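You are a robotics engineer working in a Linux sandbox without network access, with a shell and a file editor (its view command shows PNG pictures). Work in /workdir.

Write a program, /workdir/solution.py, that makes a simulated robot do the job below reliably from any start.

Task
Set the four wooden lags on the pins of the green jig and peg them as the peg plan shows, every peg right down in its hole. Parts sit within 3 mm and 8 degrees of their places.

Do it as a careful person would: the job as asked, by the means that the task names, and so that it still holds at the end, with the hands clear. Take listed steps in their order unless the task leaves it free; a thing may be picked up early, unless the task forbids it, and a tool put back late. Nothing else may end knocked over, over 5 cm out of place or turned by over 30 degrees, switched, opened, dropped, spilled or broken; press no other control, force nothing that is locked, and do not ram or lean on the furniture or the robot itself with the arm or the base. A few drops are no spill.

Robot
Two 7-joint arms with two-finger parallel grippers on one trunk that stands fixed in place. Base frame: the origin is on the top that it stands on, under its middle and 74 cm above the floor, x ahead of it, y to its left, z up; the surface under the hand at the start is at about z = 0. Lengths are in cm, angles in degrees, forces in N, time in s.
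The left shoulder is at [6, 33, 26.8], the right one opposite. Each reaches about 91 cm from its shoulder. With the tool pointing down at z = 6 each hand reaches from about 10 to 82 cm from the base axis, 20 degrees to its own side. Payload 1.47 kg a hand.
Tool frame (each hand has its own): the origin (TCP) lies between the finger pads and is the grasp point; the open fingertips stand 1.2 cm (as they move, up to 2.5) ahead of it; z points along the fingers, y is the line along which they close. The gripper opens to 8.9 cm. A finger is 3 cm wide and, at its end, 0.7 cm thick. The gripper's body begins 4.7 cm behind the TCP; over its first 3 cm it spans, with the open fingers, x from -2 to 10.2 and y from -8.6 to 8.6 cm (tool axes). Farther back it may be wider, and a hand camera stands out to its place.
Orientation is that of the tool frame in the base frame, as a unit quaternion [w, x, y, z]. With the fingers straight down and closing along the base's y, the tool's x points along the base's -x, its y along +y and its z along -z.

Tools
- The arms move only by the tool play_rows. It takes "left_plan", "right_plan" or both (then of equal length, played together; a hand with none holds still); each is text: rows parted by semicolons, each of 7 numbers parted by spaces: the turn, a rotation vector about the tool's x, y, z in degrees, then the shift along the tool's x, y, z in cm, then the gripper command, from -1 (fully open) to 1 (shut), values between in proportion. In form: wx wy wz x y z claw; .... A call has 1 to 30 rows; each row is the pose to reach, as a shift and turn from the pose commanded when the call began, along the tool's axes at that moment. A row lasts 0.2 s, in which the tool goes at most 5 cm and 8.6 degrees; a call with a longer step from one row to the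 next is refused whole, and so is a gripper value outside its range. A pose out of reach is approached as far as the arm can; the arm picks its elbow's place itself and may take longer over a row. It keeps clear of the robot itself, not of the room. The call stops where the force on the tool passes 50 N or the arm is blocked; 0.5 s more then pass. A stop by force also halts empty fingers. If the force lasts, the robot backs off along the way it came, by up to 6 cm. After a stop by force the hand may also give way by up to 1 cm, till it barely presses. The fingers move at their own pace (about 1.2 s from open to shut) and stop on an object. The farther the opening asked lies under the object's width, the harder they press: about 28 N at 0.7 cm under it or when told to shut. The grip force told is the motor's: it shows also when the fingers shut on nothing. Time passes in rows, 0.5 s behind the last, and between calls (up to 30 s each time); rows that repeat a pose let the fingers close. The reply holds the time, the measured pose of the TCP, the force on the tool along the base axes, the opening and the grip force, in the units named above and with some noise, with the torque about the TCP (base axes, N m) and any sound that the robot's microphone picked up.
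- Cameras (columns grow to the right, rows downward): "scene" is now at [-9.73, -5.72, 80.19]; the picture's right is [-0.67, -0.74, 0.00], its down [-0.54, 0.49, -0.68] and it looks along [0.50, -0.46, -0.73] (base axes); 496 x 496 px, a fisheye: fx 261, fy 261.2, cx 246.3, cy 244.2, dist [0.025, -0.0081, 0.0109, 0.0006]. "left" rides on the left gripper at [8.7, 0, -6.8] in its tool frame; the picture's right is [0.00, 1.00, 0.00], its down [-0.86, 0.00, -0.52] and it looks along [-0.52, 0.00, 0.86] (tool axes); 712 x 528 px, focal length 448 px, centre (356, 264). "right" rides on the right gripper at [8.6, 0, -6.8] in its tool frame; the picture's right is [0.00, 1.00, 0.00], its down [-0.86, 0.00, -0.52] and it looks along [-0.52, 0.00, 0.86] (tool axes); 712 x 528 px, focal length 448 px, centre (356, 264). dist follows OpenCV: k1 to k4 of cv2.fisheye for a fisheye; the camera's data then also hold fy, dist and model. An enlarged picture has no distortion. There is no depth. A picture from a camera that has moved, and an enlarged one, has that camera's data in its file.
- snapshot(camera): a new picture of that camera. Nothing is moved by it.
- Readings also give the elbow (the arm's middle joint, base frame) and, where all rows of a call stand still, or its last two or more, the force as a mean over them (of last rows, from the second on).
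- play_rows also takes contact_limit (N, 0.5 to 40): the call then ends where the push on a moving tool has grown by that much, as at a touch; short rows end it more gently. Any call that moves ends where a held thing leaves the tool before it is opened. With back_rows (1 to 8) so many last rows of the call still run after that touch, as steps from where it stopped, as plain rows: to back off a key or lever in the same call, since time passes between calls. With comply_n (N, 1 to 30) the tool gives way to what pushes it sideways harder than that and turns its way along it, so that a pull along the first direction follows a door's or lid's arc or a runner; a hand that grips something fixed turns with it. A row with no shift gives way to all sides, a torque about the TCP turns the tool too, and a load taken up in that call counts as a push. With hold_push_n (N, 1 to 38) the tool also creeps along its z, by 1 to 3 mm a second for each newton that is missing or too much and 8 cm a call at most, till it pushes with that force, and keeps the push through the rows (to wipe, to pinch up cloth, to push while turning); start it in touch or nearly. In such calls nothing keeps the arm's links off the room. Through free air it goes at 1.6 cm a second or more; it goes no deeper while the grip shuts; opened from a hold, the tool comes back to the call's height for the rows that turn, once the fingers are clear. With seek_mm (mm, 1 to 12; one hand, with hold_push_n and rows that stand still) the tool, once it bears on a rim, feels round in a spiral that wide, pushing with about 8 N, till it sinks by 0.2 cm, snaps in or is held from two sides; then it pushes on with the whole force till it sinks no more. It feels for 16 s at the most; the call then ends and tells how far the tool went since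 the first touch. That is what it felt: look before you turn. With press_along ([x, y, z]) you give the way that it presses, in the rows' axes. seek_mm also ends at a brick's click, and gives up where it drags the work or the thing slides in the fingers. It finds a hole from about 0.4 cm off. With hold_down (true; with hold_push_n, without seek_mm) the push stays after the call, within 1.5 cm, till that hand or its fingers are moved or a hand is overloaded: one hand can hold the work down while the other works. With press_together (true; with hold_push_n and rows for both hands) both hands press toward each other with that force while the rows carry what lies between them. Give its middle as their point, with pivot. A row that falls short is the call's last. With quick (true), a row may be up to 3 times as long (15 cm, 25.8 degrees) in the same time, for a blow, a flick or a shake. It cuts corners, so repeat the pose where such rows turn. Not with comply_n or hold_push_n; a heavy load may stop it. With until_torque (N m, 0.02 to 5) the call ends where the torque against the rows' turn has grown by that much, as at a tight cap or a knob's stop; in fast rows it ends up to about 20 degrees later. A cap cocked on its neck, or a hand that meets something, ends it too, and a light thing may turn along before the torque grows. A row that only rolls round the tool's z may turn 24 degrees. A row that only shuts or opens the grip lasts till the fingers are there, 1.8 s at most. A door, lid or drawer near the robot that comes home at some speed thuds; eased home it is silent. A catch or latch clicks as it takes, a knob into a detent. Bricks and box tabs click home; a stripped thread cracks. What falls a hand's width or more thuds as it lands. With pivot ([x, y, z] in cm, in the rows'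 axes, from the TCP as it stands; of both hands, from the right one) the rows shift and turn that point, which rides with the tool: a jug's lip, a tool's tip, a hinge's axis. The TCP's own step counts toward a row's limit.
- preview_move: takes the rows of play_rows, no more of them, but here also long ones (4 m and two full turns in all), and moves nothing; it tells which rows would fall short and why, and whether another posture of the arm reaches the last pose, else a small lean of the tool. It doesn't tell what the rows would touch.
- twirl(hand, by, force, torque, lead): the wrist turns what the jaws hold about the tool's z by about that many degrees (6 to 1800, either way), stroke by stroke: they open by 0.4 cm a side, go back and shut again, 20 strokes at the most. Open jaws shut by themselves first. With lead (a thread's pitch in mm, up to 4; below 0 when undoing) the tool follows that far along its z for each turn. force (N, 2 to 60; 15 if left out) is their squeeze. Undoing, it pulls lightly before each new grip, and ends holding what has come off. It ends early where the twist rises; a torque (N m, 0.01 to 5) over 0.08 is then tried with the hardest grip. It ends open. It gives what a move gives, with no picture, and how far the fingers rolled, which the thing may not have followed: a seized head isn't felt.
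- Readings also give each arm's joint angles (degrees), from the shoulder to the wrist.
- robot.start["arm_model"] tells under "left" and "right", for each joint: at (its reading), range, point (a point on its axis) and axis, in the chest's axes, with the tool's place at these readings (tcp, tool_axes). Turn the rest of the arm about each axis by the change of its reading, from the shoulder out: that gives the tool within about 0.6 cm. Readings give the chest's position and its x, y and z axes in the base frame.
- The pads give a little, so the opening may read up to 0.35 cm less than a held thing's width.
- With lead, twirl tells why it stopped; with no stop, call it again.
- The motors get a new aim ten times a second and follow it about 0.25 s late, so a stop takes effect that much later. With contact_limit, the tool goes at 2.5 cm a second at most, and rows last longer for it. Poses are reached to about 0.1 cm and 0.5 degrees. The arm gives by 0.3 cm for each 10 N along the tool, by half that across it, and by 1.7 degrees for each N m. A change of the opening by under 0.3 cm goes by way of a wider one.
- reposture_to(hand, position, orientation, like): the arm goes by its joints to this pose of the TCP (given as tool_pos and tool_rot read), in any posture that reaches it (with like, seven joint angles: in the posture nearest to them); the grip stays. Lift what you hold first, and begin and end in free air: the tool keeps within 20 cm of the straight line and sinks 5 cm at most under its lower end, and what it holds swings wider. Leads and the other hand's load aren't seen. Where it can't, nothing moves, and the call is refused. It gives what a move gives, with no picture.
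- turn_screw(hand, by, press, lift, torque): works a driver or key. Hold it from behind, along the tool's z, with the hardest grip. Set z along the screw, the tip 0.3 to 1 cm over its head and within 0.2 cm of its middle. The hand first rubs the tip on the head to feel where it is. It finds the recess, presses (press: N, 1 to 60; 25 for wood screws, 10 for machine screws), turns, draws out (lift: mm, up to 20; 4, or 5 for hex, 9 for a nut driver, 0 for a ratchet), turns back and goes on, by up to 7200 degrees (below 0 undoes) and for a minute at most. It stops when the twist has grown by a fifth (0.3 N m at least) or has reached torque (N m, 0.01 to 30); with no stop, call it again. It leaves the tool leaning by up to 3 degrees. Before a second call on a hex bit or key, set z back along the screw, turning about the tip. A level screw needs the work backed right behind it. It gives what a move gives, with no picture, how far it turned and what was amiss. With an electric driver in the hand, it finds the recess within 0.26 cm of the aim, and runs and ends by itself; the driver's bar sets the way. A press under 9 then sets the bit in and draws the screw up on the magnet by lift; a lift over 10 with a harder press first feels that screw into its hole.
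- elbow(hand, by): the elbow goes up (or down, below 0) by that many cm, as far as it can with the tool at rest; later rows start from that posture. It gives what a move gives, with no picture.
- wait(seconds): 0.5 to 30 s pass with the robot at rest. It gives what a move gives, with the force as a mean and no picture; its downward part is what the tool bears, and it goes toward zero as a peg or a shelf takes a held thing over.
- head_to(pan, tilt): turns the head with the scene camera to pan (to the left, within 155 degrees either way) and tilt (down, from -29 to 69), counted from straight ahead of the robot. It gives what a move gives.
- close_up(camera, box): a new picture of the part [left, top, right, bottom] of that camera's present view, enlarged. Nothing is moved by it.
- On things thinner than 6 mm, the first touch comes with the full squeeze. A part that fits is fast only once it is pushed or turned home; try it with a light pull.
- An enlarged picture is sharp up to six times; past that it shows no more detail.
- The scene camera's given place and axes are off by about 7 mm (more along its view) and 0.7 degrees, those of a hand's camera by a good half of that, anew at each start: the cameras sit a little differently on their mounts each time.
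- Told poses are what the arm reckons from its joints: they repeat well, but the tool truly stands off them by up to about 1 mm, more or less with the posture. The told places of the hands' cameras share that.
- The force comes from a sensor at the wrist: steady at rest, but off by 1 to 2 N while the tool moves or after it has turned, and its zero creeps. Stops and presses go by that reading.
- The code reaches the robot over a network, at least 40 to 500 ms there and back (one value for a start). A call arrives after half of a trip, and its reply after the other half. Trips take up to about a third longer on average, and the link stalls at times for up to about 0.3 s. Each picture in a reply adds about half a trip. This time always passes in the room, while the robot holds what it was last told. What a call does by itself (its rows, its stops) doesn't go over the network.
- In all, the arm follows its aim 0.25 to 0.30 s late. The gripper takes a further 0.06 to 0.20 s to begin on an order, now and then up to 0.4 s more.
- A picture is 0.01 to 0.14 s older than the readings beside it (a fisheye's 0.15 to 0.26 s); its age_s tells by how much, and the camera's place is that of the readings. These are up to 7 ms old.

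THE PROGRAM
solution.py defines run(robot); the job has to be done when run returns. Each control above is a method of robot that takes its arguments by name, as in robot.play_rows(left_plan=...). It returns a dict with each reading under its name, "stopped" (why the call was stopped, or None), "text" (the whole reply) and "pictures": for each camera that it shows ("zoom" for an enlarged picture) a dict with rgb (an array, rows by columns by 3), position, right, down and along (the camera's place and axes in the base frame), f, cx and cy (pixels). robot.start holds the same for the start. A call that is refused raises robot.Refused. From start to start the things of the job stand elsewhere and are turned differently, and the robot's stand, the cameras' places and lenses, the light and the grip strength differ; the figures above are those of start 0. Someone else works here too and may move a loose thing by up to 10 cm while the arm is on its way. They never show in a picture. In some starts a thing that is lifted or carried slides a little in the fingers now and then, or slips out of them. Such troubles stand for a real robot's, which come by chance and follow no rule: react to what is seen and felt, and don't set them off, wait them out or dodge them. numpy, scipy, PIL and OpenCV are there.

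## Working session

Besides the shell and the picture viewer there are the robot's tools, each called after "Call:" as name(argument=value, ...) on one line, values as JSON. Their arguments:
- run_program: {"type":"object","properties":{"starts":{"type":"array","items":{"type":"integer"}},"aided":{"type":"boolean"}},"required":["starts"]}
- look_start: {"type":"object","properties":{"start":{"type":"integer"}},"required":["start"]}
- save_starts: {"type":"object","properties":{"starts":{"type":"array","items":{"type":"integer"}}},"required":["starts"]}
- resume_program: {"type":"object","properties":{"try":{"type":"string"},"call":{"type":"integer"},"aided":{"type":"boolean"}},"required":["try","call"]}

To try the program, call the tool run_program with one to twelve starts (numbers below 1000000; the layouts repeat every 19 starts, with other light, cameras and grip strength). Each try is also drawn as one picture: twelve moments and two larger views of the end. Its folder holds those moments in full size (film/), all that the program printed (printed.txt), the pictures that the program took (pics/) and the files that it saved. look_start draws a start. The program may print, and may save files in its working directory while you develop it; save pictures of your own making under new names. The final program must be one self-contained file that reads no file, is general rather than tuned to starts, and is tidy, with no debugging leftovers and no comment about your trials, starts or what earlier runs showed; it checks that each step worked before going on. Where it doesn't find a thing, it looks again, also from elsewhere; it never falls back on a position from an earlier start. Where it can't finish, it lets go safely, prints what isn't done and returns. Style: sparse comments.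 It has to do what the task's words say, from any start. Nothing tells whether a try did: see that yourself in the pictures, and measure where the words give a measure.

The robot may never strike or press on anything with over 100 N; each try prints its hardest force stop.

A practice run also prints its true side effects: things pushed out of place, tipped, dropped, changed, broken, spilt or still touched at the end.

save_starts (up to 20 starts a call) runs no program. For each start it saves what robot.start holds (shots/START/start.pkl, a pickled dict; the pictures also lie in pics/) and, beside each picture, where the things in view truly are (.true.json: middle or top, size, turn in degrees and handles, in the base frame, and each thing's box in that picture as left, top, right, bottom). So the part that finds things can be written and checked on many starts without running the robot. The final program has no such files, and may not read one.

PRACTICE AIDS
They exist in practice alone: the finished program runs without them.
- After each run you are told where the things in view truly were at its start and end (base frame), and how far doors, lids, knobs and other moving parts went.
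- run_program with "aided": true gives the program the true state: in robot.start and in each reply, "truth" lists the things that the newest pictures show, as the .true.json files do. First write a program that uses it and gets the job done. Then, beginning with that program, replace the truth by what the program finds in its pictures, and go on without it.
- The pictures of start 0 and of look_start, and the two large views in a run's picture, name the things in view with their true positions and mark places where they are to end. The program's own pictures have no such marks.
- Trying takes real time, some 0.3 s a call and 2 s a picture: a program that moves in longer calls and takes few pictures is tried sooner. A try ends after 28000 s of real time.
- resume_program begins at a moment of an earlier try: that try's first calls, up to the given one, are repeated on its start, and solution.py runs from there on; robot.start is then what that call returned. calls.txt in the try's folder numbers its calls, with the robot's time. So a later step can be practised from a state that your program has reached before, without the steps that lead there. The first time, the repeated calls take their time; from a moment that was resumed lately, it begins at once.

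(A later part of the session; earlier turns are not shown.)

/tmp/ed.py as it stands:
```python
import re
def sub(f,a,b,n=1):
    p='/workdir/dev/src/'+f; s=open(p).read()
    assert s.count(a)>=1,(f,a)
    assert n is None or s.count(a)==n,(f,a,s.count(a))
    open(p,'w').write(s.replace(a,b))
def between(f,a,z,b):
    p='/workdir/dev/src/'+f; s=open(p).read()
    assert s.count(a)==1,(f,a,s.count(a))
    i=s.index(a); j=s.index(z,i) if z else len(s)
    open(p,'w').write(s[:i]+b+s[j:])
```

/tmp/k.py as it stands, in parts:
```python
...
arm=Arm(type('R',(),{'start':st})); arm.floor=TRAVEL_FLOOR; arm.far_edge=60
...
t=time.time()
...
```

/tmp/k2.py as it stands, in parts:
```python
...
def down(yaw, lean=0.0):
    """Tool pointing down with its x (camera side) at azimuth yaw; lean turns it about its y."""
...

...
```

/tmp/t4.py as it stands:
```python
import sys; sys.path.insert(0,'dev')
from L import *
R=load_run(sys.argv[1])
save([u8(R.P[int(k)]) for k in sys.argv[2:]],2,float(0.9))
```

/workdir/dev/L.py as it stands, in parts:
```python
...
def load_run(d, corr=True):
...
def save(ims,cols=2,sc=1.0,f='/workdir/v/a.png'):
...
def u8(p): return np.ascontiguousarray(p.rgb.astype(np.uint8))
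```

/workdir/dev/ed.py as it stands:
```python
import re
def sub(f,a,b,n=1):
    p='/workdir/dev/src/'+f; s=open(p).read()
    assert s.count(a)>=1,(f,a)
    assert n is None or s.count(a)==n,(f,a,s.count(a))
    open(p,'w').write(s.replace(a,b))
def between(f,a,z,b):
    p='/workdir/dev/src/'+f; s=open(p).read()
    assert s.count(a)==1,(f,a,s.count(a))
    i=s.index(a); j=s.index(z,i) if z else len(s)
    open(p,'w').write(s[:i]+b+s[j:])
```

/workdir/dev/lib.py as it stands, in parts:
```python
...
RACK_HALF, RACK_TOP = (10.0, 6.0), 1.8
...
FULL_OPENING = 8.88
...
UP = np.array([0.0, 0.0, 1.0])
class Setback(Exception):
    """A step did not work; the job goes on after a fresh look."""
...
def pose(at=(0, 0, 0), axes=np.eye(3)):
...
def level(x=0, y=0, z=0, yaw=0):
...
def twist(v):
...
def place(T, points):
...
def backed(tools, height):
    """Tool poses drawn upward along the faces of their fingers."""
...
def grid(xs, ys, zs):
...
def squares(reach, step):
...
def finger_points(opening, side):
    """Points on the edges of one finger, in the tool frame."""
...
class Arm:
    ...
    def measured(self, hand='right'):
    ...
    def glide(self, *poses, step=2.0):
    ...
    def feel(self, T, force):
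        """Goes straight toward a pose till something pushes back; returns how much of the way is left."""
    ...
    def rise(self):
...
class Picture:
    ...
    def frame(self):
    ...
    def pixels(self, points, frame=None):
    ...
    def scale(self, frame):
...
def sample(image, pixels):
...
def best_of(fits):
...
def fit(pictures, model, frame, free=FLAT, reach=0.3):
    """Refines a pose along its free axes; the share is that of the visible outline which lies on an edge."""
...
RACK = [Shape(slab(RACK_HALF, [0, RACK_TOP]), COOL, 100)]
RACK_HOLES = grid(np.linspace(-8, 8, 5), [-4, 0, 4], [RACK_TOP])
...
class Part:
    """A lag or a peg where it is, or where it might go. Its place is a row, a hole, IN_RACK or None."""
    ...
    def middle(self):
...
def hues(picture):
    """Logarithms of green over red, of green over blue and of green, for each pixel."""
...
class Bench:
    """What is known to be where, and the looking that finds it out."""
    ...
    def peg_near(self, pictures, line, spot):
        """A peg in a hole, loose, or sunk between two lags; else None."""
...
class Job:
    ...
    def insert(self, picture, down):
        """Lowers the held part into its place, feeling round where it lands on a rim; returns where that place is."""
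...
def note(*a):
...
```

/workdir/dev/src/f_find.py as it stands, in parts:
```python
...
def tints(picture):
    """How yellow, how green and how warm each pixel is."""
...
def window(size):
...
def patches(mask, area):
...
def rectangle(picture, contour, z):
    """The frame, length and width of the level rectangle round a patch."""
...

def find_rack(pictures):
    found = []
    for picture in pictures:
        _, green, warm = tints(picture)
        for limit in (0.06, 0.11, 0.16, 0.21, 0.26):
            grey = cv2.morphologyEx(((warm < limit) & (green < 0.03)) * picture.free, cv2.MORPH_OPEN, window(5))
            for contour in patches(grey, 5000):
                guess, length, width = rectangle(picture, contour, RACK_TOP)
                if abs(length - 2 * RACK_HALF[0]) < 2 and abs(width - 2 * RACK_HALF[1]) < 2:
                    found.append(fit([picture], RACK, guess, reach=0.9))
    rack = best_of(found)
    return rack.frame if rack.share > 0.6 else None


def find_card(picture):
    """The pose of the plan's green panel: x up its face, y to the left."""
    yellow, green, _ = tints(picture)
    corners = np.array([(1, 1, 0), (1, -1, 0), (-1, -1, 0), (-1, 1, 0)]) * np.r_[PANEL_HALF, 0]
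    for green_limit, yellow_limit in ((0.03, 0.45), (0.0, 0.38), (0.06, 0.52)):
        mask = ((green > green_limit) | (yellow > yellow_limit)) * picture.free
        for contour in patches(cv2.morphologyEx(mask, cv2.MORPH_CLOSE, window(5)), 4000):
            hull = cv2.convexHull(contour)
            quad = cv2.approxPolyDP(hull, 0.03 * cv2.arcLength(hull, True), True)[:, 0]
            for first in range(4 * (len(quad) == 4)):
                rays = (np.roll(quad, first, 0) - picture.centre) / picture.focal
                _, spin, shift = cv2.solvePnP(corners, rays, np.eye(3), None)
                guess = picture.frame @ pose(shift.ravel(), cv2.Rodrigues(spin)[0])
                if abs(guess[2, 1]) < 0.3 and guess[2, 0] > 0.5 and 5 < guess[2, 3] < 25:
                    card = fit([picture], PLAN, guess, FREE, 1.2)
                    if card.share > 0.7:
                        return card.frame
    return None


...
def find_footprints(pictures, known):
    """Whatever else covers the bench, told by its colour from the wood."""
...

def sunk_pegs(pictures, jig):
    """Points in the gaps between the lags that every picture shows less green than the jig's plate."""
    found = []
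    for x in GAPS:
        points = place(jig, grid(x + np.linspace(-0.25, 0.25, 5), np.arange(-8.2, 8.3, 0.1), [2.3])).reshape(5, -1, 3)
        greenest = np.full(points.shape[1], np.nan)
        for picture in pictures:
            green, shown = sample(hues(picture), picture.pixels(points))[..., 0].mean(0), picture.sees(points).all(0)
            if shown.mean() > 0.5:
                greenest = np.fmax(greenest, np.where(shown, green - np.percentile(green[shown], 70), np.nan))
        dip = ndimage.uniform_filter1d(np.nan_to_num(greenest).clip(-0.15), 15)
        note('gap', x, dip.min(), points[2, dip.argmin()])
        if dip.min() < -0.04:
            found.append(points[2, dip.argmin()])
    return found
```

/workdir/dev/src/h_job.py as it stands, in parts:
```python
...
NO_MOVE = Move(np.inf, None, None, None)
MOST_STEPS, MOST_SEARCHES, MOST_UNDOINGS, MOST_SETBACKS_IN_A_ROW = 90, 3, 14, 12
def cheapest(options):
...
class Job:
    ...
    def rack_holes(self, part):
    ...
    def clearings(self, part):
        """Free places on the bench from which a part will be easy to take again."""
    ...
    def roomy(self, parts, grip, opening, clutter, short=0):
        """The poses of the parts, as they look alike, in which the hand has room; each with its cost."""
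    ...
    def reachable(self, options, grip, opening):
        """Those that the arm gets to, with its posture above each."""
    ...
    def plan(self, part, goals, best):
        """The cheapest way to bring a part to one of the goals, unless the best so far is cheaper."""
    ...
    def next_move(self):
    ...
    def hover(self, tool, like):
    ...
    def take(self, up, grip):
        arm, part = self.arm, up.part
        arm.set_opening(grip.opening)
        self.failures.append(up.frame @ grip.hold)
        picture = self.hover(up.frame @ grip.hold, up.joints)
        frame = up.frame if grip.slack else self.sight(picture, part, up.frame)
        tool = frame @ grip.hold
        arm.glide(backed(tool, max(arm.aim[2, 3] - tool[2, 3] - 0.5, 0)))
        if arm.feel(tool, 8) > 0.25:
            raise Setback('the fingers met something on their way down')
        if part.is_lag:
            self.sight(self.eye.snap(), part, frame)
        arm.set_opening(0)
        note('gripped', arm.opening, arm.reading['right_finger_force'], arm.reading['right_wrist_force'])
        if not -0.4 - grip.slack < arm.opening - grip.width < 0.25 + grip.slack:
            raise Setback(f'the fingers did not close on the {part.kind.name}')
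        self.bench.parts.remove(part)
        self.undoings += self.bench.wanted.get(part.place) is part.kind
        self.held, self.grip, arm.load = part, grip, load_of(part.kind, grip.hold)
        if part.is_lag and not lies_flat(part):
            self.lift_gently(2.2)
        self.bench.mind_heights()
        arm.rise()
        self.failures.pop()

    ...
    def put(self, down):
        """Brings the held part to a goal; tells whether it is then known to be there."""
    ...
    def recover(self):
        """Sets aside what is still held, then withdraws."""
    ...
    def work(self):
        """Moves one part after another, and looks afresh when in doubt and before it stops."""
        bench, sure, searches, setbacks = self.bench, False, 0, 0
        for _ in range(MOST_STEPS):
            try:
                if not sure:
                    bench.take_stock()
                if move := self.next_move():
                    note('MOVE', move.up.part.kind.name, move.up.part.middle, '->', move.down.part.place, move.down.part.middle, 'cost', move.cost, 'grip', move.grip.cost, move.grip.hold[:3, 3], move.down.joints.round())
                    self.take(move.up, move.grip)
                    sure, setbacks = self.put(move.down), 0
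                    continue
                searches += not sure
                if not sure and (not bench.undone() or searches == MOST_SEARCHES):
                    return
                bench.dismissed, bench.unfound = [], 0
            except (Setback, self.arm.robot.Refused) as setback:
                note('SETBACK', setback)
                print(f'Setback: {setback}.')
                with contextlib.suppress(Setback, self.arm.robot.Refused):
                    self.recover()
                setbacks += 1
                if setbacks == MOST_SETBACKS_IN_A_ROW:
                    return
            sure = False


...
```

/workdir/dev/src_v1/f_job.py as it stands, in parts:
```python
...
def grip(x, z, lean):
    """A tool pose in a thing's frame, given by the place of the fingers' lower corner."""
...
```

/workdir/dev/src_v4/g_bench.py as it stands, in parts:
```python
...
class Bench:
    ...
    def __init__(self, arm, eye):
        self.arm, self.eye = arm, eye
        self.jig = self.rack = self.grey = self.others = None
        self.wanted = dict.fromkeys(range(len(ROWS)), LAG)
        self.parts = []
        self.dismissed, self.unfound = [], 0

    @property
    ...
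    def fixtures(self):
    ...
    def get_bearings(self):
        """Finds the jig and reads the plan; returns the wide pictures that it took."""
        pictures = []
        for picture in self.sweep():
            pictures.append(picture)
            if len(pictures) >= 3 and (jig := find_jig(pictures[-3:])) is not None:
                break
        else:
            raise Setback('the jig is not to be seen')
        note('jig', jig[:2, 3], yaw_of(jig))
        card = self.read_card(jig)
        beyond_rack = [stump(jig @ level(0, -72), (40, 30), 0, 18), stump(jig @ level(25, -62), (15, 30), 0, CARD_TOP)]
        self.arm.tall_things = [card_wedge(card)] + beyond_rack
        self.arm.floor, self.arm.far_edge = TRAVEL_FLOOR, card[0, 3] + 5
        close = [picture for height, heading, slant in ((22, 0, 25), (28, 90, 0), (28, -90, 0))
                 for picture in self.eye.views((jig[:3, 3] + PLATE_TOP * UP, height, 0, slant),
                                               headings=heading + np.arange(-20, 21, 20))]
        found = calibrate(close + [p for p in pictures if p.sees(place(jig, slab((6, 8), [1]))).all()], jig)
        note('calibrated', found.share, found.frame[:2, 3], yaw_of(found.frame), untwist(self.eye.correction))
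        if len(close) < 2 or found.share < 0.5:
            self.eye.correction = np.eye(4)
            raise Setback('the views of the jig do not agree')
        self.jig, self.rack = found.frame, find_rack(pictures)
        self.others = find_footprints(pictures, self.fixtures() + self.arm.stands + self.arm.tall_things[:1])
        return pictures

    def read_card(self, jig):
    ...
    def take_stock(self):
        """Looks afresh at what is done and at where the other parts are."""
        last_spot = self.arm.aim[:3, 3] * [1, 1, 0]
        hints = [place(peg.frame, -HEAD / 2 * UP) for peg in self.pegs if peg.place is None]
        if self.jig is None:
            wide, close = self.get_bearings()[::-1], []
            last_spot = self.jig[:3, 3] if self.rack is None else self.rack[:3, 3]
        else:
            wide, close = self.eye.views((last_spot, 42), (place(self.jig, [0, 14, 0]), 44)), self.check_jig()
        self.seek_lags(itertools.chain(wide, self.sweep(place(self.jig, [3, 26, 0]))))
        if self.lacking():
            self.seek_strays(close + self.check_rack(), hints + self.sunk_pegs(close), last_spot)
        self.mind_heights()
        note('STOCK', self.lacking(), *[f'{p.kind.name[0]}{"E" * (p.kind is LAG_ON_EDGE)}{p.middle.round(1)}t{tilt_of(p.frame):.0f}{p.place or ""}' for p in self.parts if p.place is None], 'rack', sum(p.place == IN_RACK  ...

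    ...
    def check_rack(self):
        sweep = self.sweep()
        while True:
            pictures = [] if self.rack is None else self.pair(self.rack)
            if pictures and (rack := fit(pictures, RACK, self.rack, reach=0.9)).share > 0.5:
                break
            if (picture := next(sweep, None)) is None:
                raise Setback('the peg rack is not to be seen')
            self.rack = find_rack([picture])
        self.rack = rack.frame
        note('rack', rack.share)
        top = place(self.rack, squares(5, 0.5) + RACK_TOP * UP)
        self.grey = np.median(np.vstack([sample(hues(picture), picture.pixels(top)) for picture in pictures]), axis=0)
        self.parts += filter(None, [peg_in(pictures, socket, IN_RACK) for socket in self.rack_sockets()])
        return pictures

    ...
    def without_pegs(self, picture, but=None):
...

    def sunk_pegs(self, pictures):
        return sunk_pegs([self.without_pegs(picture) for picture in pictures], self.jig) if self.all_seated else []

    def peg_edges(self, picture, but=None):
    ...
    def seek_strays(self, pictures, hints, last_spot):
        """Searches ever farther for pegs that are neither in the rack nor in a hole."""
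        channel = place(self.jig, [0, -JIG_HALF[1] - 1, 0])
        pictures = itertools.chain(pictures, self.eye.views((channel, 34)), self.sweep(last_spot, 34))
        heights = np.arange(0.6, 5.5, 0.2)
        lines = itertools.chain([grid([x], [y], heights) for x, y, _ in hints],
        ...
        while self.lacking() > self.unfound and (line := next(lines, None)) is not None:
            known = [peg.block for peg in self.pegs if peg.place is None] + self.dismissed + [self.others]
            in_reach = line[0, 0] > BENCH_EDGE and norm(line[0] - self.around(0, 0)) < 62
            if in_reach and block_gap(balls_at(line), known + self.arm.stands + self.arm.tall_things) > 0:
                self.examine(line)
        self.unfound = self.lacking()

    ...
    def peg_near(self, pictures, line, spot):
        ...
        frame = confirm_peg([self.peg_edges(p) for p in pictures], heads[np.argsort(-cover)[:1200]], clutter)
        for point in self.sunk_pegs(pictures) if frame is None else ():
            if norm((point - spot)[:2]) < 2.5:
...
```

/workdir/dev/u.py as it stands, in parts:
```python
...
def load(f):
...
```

```bash
cd /workdir && cat > dev/t_mg.py <<'E'
import os; os.environ['OMP_NUM_THREADS']=os.environ['OPENBLAS_NUM_THREADS']='1'
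import sys,re; sys.path.insert(0,'/workdir/dev')
from L import *
from multiprocessing import Pool
def one(d):
    N=open(d+'/notes.txt').read().splitlines(); out=[]
    cal=[l for l in N if '] calibrated' in l]
    m=re.search(r'calibrated \S+ \[\s*(\S+)\s+(\S+?)\s*\] (\S+)',cal[-1]); jig=level(float(m[1]),float(m[2]),0,float(m[3]))
    R=None
    for i,l in enumerate(N):
        m=re.search(r' p(\d+)\] MOVE \w+ peg \[(.*?)\] .* grip (\S+) \[',l)
        if not m or float(m[3])<9: continue
        if R is None:
            R=load_run(d); b=Bench(R.arm,R.eye); b.jig=jig
            pr=int(re.search(r' p(\d+)\]',[x for x in N if '] rack ' in x][0])[1]); rp=[R.P[pr-1],R.P[pr]]
            b.rack=fit(rp,RACK,level(21,jig[1,3]-21.5),reach=0.9).frame
            top = place(b.rack, squares(5, 0.5) + RACK_TOP * UP)
            b.grey = np.median(np.vstack([sample(hues(picture), picture.pixels(top)) for picture in rp]), axis=0)
        mid=np.array(m[2].split(),float)
        src=[x for x in N[:i] if '] peg ' in x and norm(np.array(re.search(r'\d \[(.*?)\]',x)[1].split(),float)-mid)<0.5]
        if not src: continue
        pp=int(re.search(r' p(\d+)\]',src[-1])[1]); ps=[R.P[k] for k in (pp-2,pp-1,pp)]
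        peg=b.peg_near(ps,grid([mid[0]],[mid[1]],np.arange(0.6,2.6,0.2)),mid)
        if peg is None: continue
        g=[x for x in N[i+1:i+4] if 'gripped' in x]
        if not g: continue
        c=int(re.search(r' c(\d+) ',g[0])[1]); o=R.log[c-2]['out']; R.arm.reading=o; tool=R.arm.measured()
        ok=not any('SETBACK' in x for x in N[i+1:i+4])
        out.append(dict(run=d[14:],c=c,cost=float(m[3]),tool=tool,frame=peg.frame,jig=jig,rack=b.rack,open=o['right_opening'],got=R.log[c-1]['out']['right_opening'],ok=ok))
    return out
if __name__=='__main__':
    D=[d for a in sys.argv[1:] for d in sorted(glob.glob(f'/workdir/runs/{a}_start*'))]
    with Pool(2) as P: O=sum(P.map(one,D,1),[])
    pickle.dump(O,open('/tmp/mg.pkl','wb'))
    for o in O:
        T=inv(o['tool'])@o['frame']; ax=T[:3,2]
        print(o['run'],o['c'],'cost %.1f'%o['cost'],'peg yaw %4.0f y %.1f'%(np.degrees(np.arctan2(o['frame'][1,2],o['frame'][0,2])),place(o['frame'],[0,0,-1.65])[1]-o['jig'][1,3]+12.42),'axis/y %3.0f'%np.degrees(np.arccos(abs(ax[1]))),'head',place(T,[0,0,0]).round(1),'tip',place(T,[0,0,-3.3]).round(1),'low %.2f'%place(o['tool'],finger_points(o['open'],1))[:,2].min(),o['got'],o['ok'])
E
python3 dev/t_mg.py 019 020 022 | sed -E 's/ +/ /g; s/\[ /[/g; s/_start/_/'
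```

```text
019_15 696 cost 9.0 peg yaw 90 y -0.7 axis/y 90 head [1.1 0. 2. ] tip [-2.2 0. 2. ] low 1.24 1.28 True
019_15 863 cost 16.9 peg yaw -2 y -2.3 axis/y 2 head [1.7 -1.6 2.5] tip [1.6 1.7 2.6] low 0.88 3.26 False
019_15 933 cost 20.1 peg yaw 16 y -1.1 axis/y 16 head [0.1 0.4 3.6] tip [-0.7 -2.8 3.2] low 1.11 0.0 False
019_15 973 cost 17.2 peg yaw 9 y -0.9 axis/y 4 head [1.1 -1.6 3.2] tip [1. 1.7 3.1] low 0.97 0.0 False
019_15 1087 cost 17.9 peg yaw 3 y -1.2 axis/y 3 head [-1. 0.6 3.3] tip [-1.1 -2.7 3.2] low 1.14 0.0 False
019_16 862 cost 17.8 peg yaw -0 y -0.7 axis/y 90 head [-2.1 0.3 3.2] tip [1.2 0.3 3.2] low 1.30 0.0 False
019_16 943 cost 18.8 peg yaw -126 y -1.6 axis/y 71 head [-2.8 -0.3 2.1] tip [0.1 0.8 3.3] low 0.54 0.0 False
019_16 1097 cost 17.3 peg yaw -138 y -1.4 axis/y 42 head [0.1 1.2 3.5] tip [-1.7 -1.2 2.1] low 0.65 1.6 False
019_16 1289 cost 17.8 peg yaw -175 y -0.8 axis/y 85 head [-3.2 0.1 3.2] tip [0.1 -0.2 3.2] low 1.32 0.0 False
019_16 1408 cost 16.2 peg yaw -175 y -0.7 axis/y 5 head [-1.1 1.6 2.9] tip [-1.4 -1.7 2.8] low 0.97 0.0 False
019_16 1443 cost 17.1 peg yaw -173 y -0.9 axis/y 7 head [-0.2 1.6 2.8] tip [-0.6 -1.6 2.8] low 0.74 0.0 False
019_16 1478 cost 18.0 peg yaw -161 y -1.0 axis/y 4 head [1.4 1.6 2.7] tip [1.2 -1.7 2.8] low 0.92 0.0 False
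019_16 1549 cost 17.7 peg yaw 180 y -0.7 axis/y 0 head [0.9 1.7 2.9] tip [0.9 -1.6 2.9] low 0.97 0.0 False
019_16 1585 cost 18.1 peg yaw -172 y -1.1 axis/y 7 head [-0.3 -1.6 3. ] tip [-0.7 1.7 2.9] low 0.96 2.04 True
019_16 1627 cost 17.9 peg yaw -136 y -1.6 axis/y 44 head [1.8 1.1 2. ] tip [-0.3 -1.3 2.8] low 0.38 2.07 False
019_16 1665 cost 16.9 peg yaw -136 y -1.4 axis/y 59 head [-1.9 -0.7 1.3] tip [-0.2 0.9 3.5] low 0.38 1.85 False
019_16 1703 cost 18.6 peg yaw -141 y -1.4 axis/y 39 head [-0.1 -1.2 3.4] tip [1.7 1.3 2.3] low 0.71 0.0 False
019_16 1741 cost 18.7 peg yaw -133 y -1.6 axis/y 47 head [-1.5 -1.1 2.6] tip [0.9 1.2 3. ] low 0.80 0.0 False
019_16 1779 cost 17.4 peg yaw -133 y -1.5 axis/y 62 head [-1.8 -0.6 2.3] tip [0.9 0.9 3.4] low 0.67 1.4 False
019_16 1818 cost 17.4 peg yaw -153 y -1.6 axis/y 57 head [-1.4 -0.7 1.9] tip [0.8 1.1 3.6] low 0.27 1.4 True
019_16 1879 cost 16.9 peg yaw -93 y 1.2 axis/y 3 head [0.8 -1.6 2.7] tip [0.6 1.6 2.7] low 0.63 0.0 False
019_16 1911 cost 17.9 peg yaw -91 y 2.4 axis/y 0 head [-0.2 1.7 2.9] tip [-0.2 -1.6 2.9] low 0.43 0.0 False
019_16 1960 cost 18.0 peg yaw -179 y -1.1 axis/y 1 head [0.1 -1.7 2.9] tip [0.1 1.6 2.9] low 0.85 0.0 False
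019_16 2015 cost 16.9 peg yaw 170 y -1.5 axis/y 9 head [-0. 1.5 2.8] tip [0.5 -1.7 2.7] low 0.73 0.0 False
019_16 2044 cost 17.5 peg yaw 167 y -1.4 axis/y 2 head [-1.6 -1.7 2.6] tip [-1.5 1.6 2.6] low 0.86 0.0 False
019_16 2100 cost 9.0 peg yaw -79 y 35.2 axis/y 90 head [1.1 -0. 1.9] tip [-2.2 -0. 1.9] low 0.09 1.29 True
019_16 2189 cost 16.2 peg yaw -168 y -0.8 axis/y 12 head [1.3 -1.6 2.9] tip [1.9 1.6 2.5] low 0.84 0.0 False
019_16 2301 cost 16.7 peg yaw -163 y -1.3 axis/y 2 head [-1.6 -1.5 2.6] tip [-1.5 1.8 2.7] low 0.97 2.04 True
019_16 2366 cost 17.8 peg yaw -3 y -1.3 axis/y 3 head [-1. -1.7 3. ] tip [-1.1 1.6 2.9] low 0.83 0.0 False
019_16 2402 cost 17.5 peg yaw 6 y -2.0 axis/y 8 head [-1. 1.6 3. ] tip [-1.5 -1.6 2.8] low 1.11 0.0 False
019_16 2439 cost 16.1 peg yaw 1 y -1.2 axis/y 2 head [-1.6 1.7 2.3] tip [-1.7 -1.6 2.3] low 0.72 3.28 True
019_16 2525 cost 16.1 peg yaw -1 y -2.4 axis/y 0 head [-1.7 1.7 2.1] tip [-1.7 -1.6 2.1] low 0.61 3.28 True
019_17 549 cost 11.7 peg yaw -175 y 0.7 axis/y 1 head [-0.7 1.7 2. ] tip [-0.8 -1.6 2. ] low 0.99 3.29 True
019_17 704 cost 15.8 peg yaw 178 y -2.3 axis/y 2 head [-1.6 -1.6 2.3] tip [-1.7 1.7 2.2] low 0.54 2.11 True
019_18 493 cost 17.0 peg yaw 171 y -0.9 axis/y 9 head [1.6 1.7 2.6] tip [2. -1.6 2.2] low 0.91 2.03 True
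019_18 567 cost 15.9 peg yaw -175 y -2.4 axis/y 5 head [-2. -1.6 1.8] tip [-1.8 1.7 1.9] low 0.40 1.99 True
019_18 634 cost 15.8 peg yaw -15 y -1.0 axis/y 15 head [-1. -1.5 2.5] tip [-1.7 1.7 2. ] low 0.49 3.36 True
019_18 694 cost 20.6 peg yaw 171 y -2.2 axis/y 39 head [-0.6 -1.1 3. ] tip [-2.5 1.4 2. ] low 1.25 0.97 False
019_18 725 cost 16.0 peg yaw -173 y -1.9 axis/y 7 head [1.4 1.6 2.4] tip [1.1 -1.7 2.6] low 0.61 2.2 True
019_18 777 cost 9.7 peg yaw 161 y 0.4 axis/y 90 head [-0.4 0.1 2.7] tip [2.6 0.1 1.5] low 0.20 1.27 True
020_0 320 cost 15.9 peg yaw 22 y -1.9 axis/y 22 head [-0.5 1.5 2.7] tip [-1.7 -1.5 2.2] low 0.54 0.0 False
020_0 348 cost 16.3 peg yaw 52 y -1.9 axis/y 83 head [-2.8 0.1 1.9] tip [0.4 -0.3 2.3] low 0.21 1.32 True
020_0 398 cost 15.9 peg yaw 175 y -2.4 axis/y 20 head [0.7 1.5 2.5] tip [1.7 -1.6 2. ] low 0.39 2.32 False
020_0 421 cost 9.0 peg yaw 117 y -0.5 axis/y 90 head [-0.9 -0. 2. ] tip [2.4 -0.1 2. ] low 0.14 1.27 True
020_16 441 cost 16.7 peg yaw -152 y -1.1 axis/y 28 head [-1.4 -1.4 1.9] tip [-0.2 1.5 2.8] low 0.23 2.27 True
022_126 402 cost 16.4 peg yaw -180 y -2.1 axis/y 16 head [0.6 -1.6 2.9] tip [1.3 1.6 2.4] low 0.58 0.0 False
022_126 424 cost 16.3 peg yaw 180 y -2.4 axis/y 15 head [-0.6 1.5 2.9] tip [-1.2 -1.6 2.3] low 0.43 0.0 False
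022_126 446 cost 15.7 peg yaw -179 y -2.4 axis/y 16 head [-1.6 -1.5 2.1] tip [-0.8 1.7 2.6] low 0.47 2.21 False
022_126 469 cost 16.9 peg yaw -140 y -1.3 axis/y 55 head [-0.4 0.8 3. ] tip [-2.5 -1.1 1.3] low 0.49 1.36 False
022_126 493 cost 10.5 peg yaw -125 y -1.8 axis/y 90 head [-1.7 -0.1 1.5] tip [0.6 -0. 3.9] low 0.27 1.29 True
022_129 582 cost 16.1 peg yaw -89 y 6.5 axis/y 1 head [1.2 1.7 2.6] tip [1.2 -1.6 2.6] low 1.81 3.31 True
022_130 318 cost 17.1 peg yaw 35 y -2.0 axis/y 35 head [0.4 1.3 2.9] tip [-1.5 -1.4 2.6] low 0.78 0.0 False
022_130 340 cost 17.8 peg yaw 45 y -1.8 axis/y 45 head [-0.1 -1. 2.9] tip [2.1 1.3 2. ] low 0.50 0.0 False
022_130 364 cost 18.7 peg yaw 45 y -1.6 axis/y 60 head [-0.6 0.7 3.2] tip [-2.9 -0.9 1.5] low 0.80 0.0 False
022_130 386 cost 20.0 peg yaw 48 y -1.7 axis/y 48 head [-1. -1. 3.] tip [1.4 1.2 3. ] low 1.14 0.0 False
022_130 409 cost 20.3 peg yaw 49 y -1.7 axis/y 49 head [-1.6 -1. 2.3] tip [0.6 1.2 3.6] low 0.64 0.0 False
022_130 432 cost 18.9 peg yaw 45 y -1.6 axis/y 44 head [-0.6 1.1 2.8] tip [-2.3 -1.3 1.1] low 0.36 2.07 False
022_130 455 cost 17.9 peg yaw 173 y -2.0 axis/y 7 head [0.4 1.6 3. ] tip [0.8 -1.6 3. ] low 1.09 0.0 False
022_130 478 cost 15.8 peg yaw 174 y -2.1 axis/y 6 head [1.3 1.7 2.3] tip [1.6 -1.6 2.1] low 0.49 3.33 True
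```

```bash
cd /workdir && cat dev/p_channel.py && cat > /tmp/e3.py <<'E'
import sys; sys.path.insert(0,'/workdir/dev')
from ed import *
between('f_find.py','def find_rack(','def find_card(','''def dotted(picture, rack):
    """Whether the picture is darker at most of a rack's holes, empty or not, than between them."""
    holes, between = (sample(picture.rgb, picture.pixels(place(rack, spots)))[:, 1]
                      for spots in (RACK_HOLES, grid([-6, -2, 2, 6], [-2, 2], [RACK_TOP])))
    return np.mean(holes < 0.8 * np.percentile(between, 25)) > 0.6


def find_rack(pictures):
    found = []
    for picture in pictures:
        _, green, warm = tints(picture)
        for limit in (0.06, 0.11, 0.16, 0.21, 0.26):
            grey = cv2.morphologyEx(((warm < limit) & (green < 0.03)) * picture.free, cv2.MORPH_OPEN, window(5))
            for contour in patches(grey, 5000):
                guess, length, width = rectangle(picture, contour, RACK_TOP)
                if abs(length - 2 * RACK_HALF[0]) < 2 and abs(width - 2 * RACK_HALF[1]) < 2:
                    rack = fit([picture], RACK, guess, reach=0.9)
                    found += [rack] if dotted(picture, rack.frame) else []
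    rack = best_of(found)
    return rack.frame if rack.share > 0.5 else None


''')
E
python3 /tmp/e3.py; python3 dev/build.py; cat > dev/t_rack.py <<'E'
import os; os.environ['OMP_NUM_THREADS']=os.environ['OPENBLAS_NUM_THREADS']='1'
import sys,re; sys.path.insert(0,'/workdir/dev')
from L import *
from multiprocessing import Pool
def one(d):
    N=open(d+'/notes.txt').read().splitlines()
    cal=[l for l in N if '] calibrated' in l]
    if not cal: return None
    m=re.search(r'calibrated \S+ \[\s*(\S+)\s+(\S+?)\s*\] (\S+)',cal[-1]); jy=float(m[2])
    R=load_run(d); ps=[R.P[k] for k in (1,2,3)]
    log=[]; f=lib.dotted
    def spy(picture,rack):
        holes, between = (sample(picture.rgb, picture.pixels(place(rack, spots)))[:, 1] for spots in (RACK_HOLES, grid([-6, -2, 2, 6], [-2, 2], [RACK_TOP])))
        top=picture.pixels(place(rack,squares(5,0.5)+RACK_TOP*UP)); t=tints(picture)
        log.append((np.mean(holes < 0.8 * np.percentile(between, 25)),rack,np.median(sample(t[1],top)),np.median(sample(t[2],top)))); return f(picture,rack)
    lib.dotted=spy; r=lib.find_rack(ps); lib.dotted=f
    ok=lambda T,t=0.6: T is not None and np.hypot(T[0,3]-21,T[1,3]-jy+21.5)<t
    good=[x for x in log if ok(x[1])]
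    return d[14:],ok(r),max([x[0] for x in good],default=0),max([x[0] for x in log if not ok(x[1],2)],default=0),len(good),good[0][2],good[0][3]
if __name__=='__main__':
    D=[d for d in sorted(glob.glob('/workdir/runs/0*_start*')) if os.path.exists(d+'/notes.txt') and os.path.exists(d+'/log.pkl') and os.path.exists(d+'/pics') and int(d[14:17])>=12]
    with Pool(2) as P: O=[o for o in P.map(one,D) if o]
    print(len(O),sum(o[1] for o in O))
    for k,n in ((2,'true'),(3,'false'),(4,'count'),(5,'green'),(6,'warm')):
        S=sorted(O,key=lambda o:o[k]); print(n,[(o[0],round(float(o[k]),3)) for o in S[:3]+S[-3:]])
E
python3 dev/t_rack.py
```

```text
# dev only: drops pegs over the channel between rack and jig
_put, _CH = Job.put, {}


def _put_ch(self, down):
    arm = self.arm
    if not _CH:
        _CH.update(rng=np.random.default_rng(int(arm.robot.start['pictures']['right']['rgb'].sum())), n=2)
    rng = _CH['rng']
    if self.held.place == IN_RACK and _CH['n'] and rng.random() < 0.6:
        _CH['n'] -= 1
        spot = place(self.bench.jig, [(2 * _CH["n"] - 1) * rng.uniform(3, 7) - 1, rng.uniform(-14.8, -13), 5])
        downs = self.roomy([Part(self.held.kind, pose(spot + 3 * UP))], self.grip, 2, [])
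        d = cheapest(self.reachable(downs, self.grip, 2))
        self.hover(d.frame @ self.grip.hold, d.joints)
        tilt = twist([0, 0, 0, *rng.choice([-1, 1], 2) * rng.uniform(5, 9, 2), 0])
        T = pose(spot + 0.6 * UP) @ tilt @ pose(axes=d.frame[:3, :3]) @ self.grip.hold
        arm.glide(T)
        note('INJECT', spot)
        arm.load = arm.load[:0]
        arm.claw = 1 - 2 * (arm.opening + 1.2) / FULL_OPENING
        arm.glide(pose([*rng.normal(0, 0.8, 2), 1.5]) @ T, step=0.5)
        arm.rise()
        arm.set_opening(0)
        raise Setback('the part slipped out of the fingers')
    return _put(self, down)


Job.put = _put_ch
1934 lines
73 68
true [('021_start117', 0.4), ('022_start128', 0.4), ('022_start132', 0.4), ('022_start129', 1.0), ('022_start130', 1.0), ('022_start133', 1.0)]
false [('012_start4', 0.0), ('012_start8', 0.0), ('015_start9', 0.0), ('015_start3', 0.4), ('020_start3', 0.4), ('012_start3', 0.667)]
count [('015_start9', 2.0), ('022_start128', 2.0), ('022_start129', 2.0), ('021_start116', 6.0), ('014_start17', 8.0), ('019_start17', 8.0)]
green [('021_start121', -0.053), ('022_start129', -0.05), ('014_start13', -0.05), ('013_start16', 0.007), ('020_start16', 0.007), ('019_start16', 0.007)]
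warm [('019_start16', -0.002), ('013_start16', -0.002), ('020_start16', -0.002), ('021_start121', 0.116), ('014_start13', 0.118), ('013_start13', 0.118)]
```

```bash
cd /workdir && cat > /tmp/t5.py <<'E'
import sys; sys.path.insert(0,'dev')
from L import *
ims=[]
for n,k in (('021_start117',1),('022_start128',1),('021_start110',1),('012_start3',3)):
    ims.append(u8(load_run(n).P[k])[40:420])
save(ims,2,0.8)
E
python3 /tmp/t5.py
```

```text
(no output)
```

View /workdir/v/a.png

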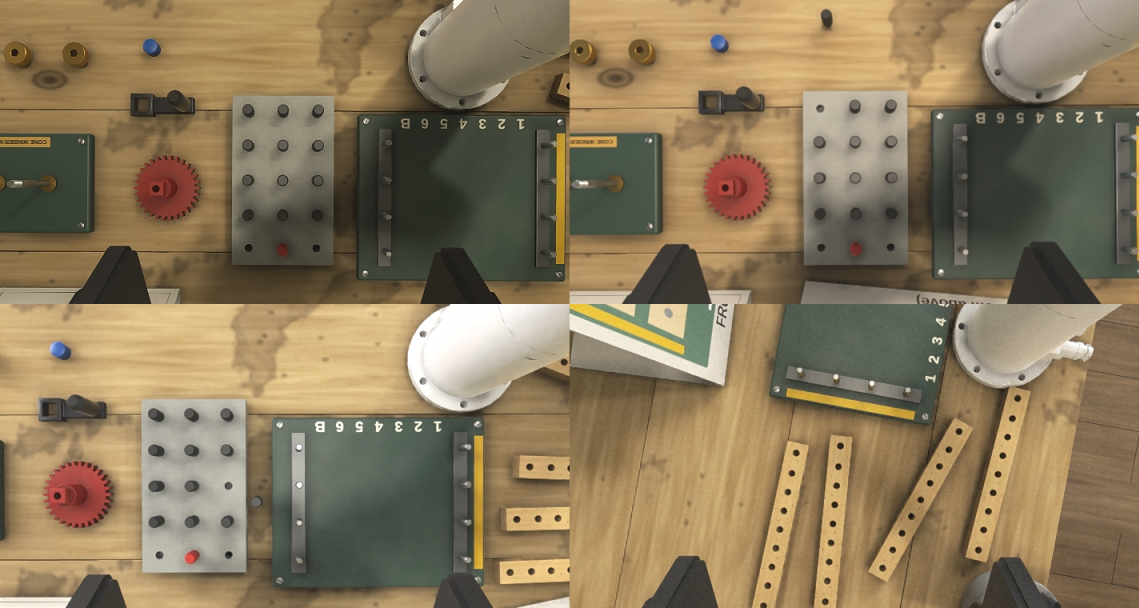

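```bash
cd /workdir && cat > /tmp/e4.py <<'E'
import sys; sys.path.insert(0,'/workdir/dev')
from ed import *
between('f_find.py','def dotted(','def find_rack(','''def dottedness(picture, rack):
    """The share of a rack's holes, empty or not, where the picture is darker than beside them."""
    darkest = cv2.erode(cv2.GaussianBlur(picture.rgb[..., 1], (0, 0), 0.7), window(1.3 * picture.scale(rack)))
    holes, beside = (sample(darkest, picture.pixels(place(rack, RACK_HOLES - np.copysign(step, RACK_HOLES))))
                     for step in ([0, 0, 0], [2, 2, 0]))
    return np.mean(holes < 0.8 * beside)


''')
sub('f_find.py','if dotted(picture, rack.frame) else','if dottedness(picture, rack.frame) > 0.7 else')
E
python3 /tmp/e4.py; python3 dev/build.py; python3 - <<'E'
s=open('/workdir/dev/t_rack.py').read()
s=s.replace('lib.dotted','lib.dottedness').replace('np.mean(holes < 0.8 * np.percentile(between, 25)),rack','f(picture,rack),rack')
open('/workdir/dev/t_rack.py','w').write(s)
E
python3 dev/t_rack.py
```

```text
1935 lines
73 73
true [('012_start10', 1.0), ('012_start11', 1.0), ('012_start2', 1.0), ('022_start131', 1.0), ('022_start132', 1.0), ('022_start133', 1.0)]
false [('014_start17', 0.0), ('014_start18', 0.0), ('015_start9', 0.0), ('022_start126', 0.467), ('018_start107', 0.533), ('022_start124', 0.667)]
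count [('015_start9', 2.0), ('022_start128', 2.0), ('022_start129', 2.0), ('021_start116', 6.0), ('014_start17', 8.0), ('019_start17', 8.0)]
green [('021_start121', -0.053), ('022_start129', -0.05), ('014_start13', -0.05), ('013_start16', 0.007), ('020_start16', 0.007), ('019_start16', 0.007)]
warm [('019_start16', -0.002), ('013_start16', -0.002), ('020_start16', -0.002), ('021_start121', 0.116), ('014_start13', 0.118), ('013_start13', 0.118)]
```

```bash
cd /workdir && cat > /tmp/e5.py <<'E'
import sys; sys.path.insert(0,'/workdir/dev')
from ed import *
sub('f_find.py','dottedness(picture, rack.frame) > 0.7','dottedness(picture, rack.frame) > 0.75')
sub('f_find.py','''        for limit in (0.06, 0.11, 0.16, 0.21, 0.26):
            grey = cv2.morphologyEx(((warm < limit) & (green < 0.03)) * picture.free, cv2.MORPH_OPEN, window(5))
            for contour in patches(grey, 5000):
''','''        for warm_limit, green_limit in itertools.product((0.06, 0.11, 0.16, 0.21, 0.26), (0.025, 0.05)):
            grey = ((warm < warm_limit) & (green < green_limit)) * picture.free
            for contour in patches(cv2.morphologyEx(grey, cv2.MORPH_OPEN, window(5)), 5000):
''')
sub('g_bench.py','''        self.jig = self.rack = self.grey = self.others = None
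''','''        self.survey = self.jig = self.rack = self.grey = self.others = None
''')
sub('g_bench.py','''        self.jig, self.rack = found.frame, find_rack(pictures)
        self.others = find_footprints(pictures, self.fixtures() + self.arm.stands + self.arm.tall_things[:1])
        return pictures
''','''        self.survey, self.jig, self.rack = pictures, found.frame, find_rack(pictures)
''')
sub('g_bench.py','''"""Finds the jig and reads the plan; returns the wide pictures that it took."""''','''"""Finds the jig and reads the plan."""''')
sub('g_bench.py','''            wide, close = self.get_bearings()[::-1], []
''','''            self.get_bearings()
            wide, close = self.survey[::-1], []
''')
sub('g_bench.py','''        note('rack', rack.share)
''','''        note('rack', rack.share)
        self.others = find_footprints(self.survey, self.fixtures() + self.arm.stands + self.arm.tall_things[:1])
''')
sub('g_bench.py','''        self.dismissed, self.unfound = [], 0
''','''        self.dismissed, self.unfound, self.thorough = [], 0, False
''')
sub('g_bench.py','''            known = [peg.block for peg in self.pegs if peg.place is None] + self.dismissed + [self.others]
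''','''            known = [peg.block for peg in self.pegs if peg.place is None] + self.dismissed
            known += [] if self.thorough else [self.others]
''')
sub('h_job.py','''bench.dismissed, bench.unfound = [], 0
''','''bench.dismissed, bench.unfound, bench.thorough = [], 0, searches == MOST_SEARCHES - 1
''')
E
python3 /tmp/e5.py; python3 dev/build.py; python3 dev/t_rack.py | head -3; awk '/677s/,/1026s/' runs/022_start129/notes.txt | grep -E "gap -?0|examine|\] peg|STOCK" | sed -E 's/ +/ /g' | cut -c1-90 | awk 'NR<=12 || /p16[0-4]\]|p159/'; python3 /tmp/t4.py 022_start129 107 108
```

```text
1936 lines
73 73
true [('012_start10', 1.0), ('012_start11', 1.0), ('012_start2', 1.0), ('022_start131', 1.0), ('022_start132', 1.0), ('022_start133', 1.0)]
false [('014_start17', 0.0), ('014_start18', 0.0), ('015_start9', 0.0), ('022_start126', 0.467), ('018_start107', 0.533), ('022_start124', 0.667)]
[691s c353 p110] gap 0.00 -0.04 [ 23.03 -48.61 2.3 ]
[691s c353 p110] examine [ 28.99 -68.42 2.4 ]
[707s c361 p113] peg 0.10 0.04 2.1013413e-08 0.00 [ 28.53 -68.16 2.89] 28.56
[707s c361 p113] gap 0.00 0.00 [ 23.03 -51.21 2.3 ]
[728s c373 p119] examine [ 62.11 -35.98 0.6 ]
[728s c373 p119] examine [ 59.46 -35.21 0.6 ]
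[728s c373 p119] examine [ 33.42 -34.62 0.6 ]
[754s c379 p122] peg 0.07 0.03 0.0050956495 0.00 [ 33.75 -35.35 0.74] 52.64
[754s c379 p122] gap 0.00 -0.07 [ 23.02 -47.51 2.3 ]
[754s c379 p122] examine [ 31.24 -33.67 2.2 ]
[771s c385 p125] peg 0.07 0.04 0.21128996 0.01 [ 31.32 -34.04 1.84] 92.42
[771s c385 p125] gap 0.00 -0.02 [ 23.02 -45.11 2.3 ]
[1017s c493 p161] gap 0.00 -0.05 [ 23.03 -49.51 2.3 ]
[1017s c493 p161] examine [ 23.03 -49.51 1.8 ]
[1026s c499 p164] peg 0.24 0.13 0.98207885 0.13 [ 22.89 -48.88 2.01] 89.28
```

View /workdir/v/a.png

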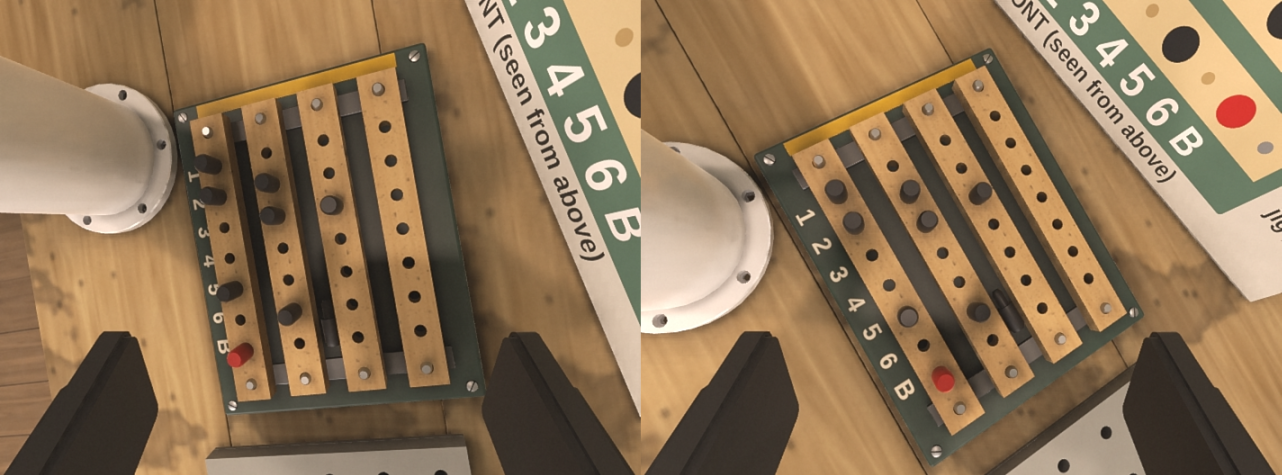

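```bash
cd /workdir && cat runs/022_start1{25,26,30}/notes.txt runs/021_start113/notes.txt runs/018*/notes.txt | awk '/\] gap/{print $6}' | sort -n | uniq -c | tr '\n' ' '; cat > /tmp/e6.py <<'E'
import sys; sys.path.insert(0,'/workdir/dev')
from ed import *
sub('f_find.py','def sunk_pegs(pictures, jig):','def sunk_pegs(pictures, jig, least):')
sub('f_find.py','if dip.min() < -0.04:','if dip.min() < -least:')
sub('g_bench.py','''    def sunk_pegs(self, pictures):
        return sunk_pegs([self.without_pegs(picture) for picture in pictures], self.jig) if self.all_seated else []
''','''    def sunk_pegs(self, pictures, least):
        return sunk_pegs([self.without_pegs(p) for p in pictures], self.jig, least) if self.all_seated else []
''')
sub('g_bench.py','''            self.seek_strays(close + self.check_rack(), hints + self.sunk_pegs(close), last_spot)
''','''            hints += self.sunk_pegs(close, 0 if self.thorough else 0.02)
            self.seek_strays(close + self.check_rack(), hints, last_spot)
''')
sub('g_bench.py','for point in self.sunk_pegs(pictures) if','for point in self.sunk_pegs(pictures, 0.04) if')
sub('h_job.py','''        if arm.feel(tool, 8) > 0.25:
            raise Setback('the fingers met something on their way down')
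''','''        if arm.feel(tool, 8) > 0.25:
            raise Setback('the fingers met something on their way down')
        if grip.slack:
            arm.feel(backed(tool, -0.7), 4)
            note('pressed', arm.measured()[:3, 3] - tool[:3, 3], arm.reading['right_wrist_force'])
''')
E
python3 /tmp/e6.py; cat > dev/p_ch2.py <<'E'
# dev only: drops one peg after another over the channel and fetches it back at once
_put, _CH, _chores = Job.put, {}, Job.chores


def _work(self):
    arm, bench = self.arm, self.bench
    rng = np.random.default_rng(int(arm.robot.start['pictures']['right']['rgb'].sum()))
    bench.take_stock()
    while not bench.all_seated:
        try:
            move = self.next_move()
            self.take(move.up, move.grip)
            if not self.put(move.down): bench.take_stock()
        except Setback as e:
            note('SETBACK', e); self.recover(); bench.take_stock()
    attempts = 0
    for trial in range(8):
        if attempts >= 12: break
        try:
            move = self.next_move()
            self.take(move.up, move.grip)
            spot = place(bench.jig, [rng.uniform(-7, 6), rng.uniform(-14.8, -13), 5])
            downs = self.roomy([Part(self.held.kind, pose(spot + 3 * UP))], self.grip, 2, [])
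            d = cheapest(self.reachable(downs, self.grip, 2))
            self.hover(d.frame @ self.grip.hold, d.joints)
            tilt = twist([0, 0, 0, *rng.choice([-1, 1], 2) * rng.uniform(5, 9, 2), 0])
            T = pose(spot + 0.6 * UP) @ tilt @ pose(axes=d.frame[:3, :3]) @ self.grip.hold
            arm.glide(T)
            note('INJECT', spot)
            arm.load = arm.load[:0]
            arm.claw = 1 - 2 * (arm.opening + 1.2) / FULL_OPENING
            arm.glide(pose([*rng.normal(0, 0.8, 2), 1.5]) @ T, step=0.5)
            arm.rise()
        except Setback as e:
            note('SETBACK', e); self.recover()
        self.failures = []
        for attempt in range(7):
            bench.take_stock()
            strays = [p for p in bench.pegs if p.place is None]
            if not strays or strays[0].middle[1] > bench.jig[1, 3] + 14: break
            peg = strays[0]
            move = self.plan(peg, self.rack_holes(peg), NO_MOVE)
            if move is NO_MOVE: move = self.plan(peg, self.clearings(peg), NO_MOVE)
            if move is NO_MOVE:
                note('NO MOVE'); return
            note('MOVE', move.up.part.kind.name, move.up.part.middle, '->', move.down.part.place, move.down.part.middle, 'cost', move.cost, 'grip', move.grip.cost, move.grip.hold[:3, 3])
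            attempts += 1
            try:
                self.take(move.up, move.grip); self.put(move.down)
            except Setback as e:
                note('SETBACK', e); self.recover()
        else:
            return


Job.work = _work
E
python3 dev/build.py dev/p_ch2.py
```

```text
      3 -0.06       2 -0.05       5 -0.04       8 -0.03      24 -0.02      69 -0.01       5 -0.00      19 0.00 1998 lines
```

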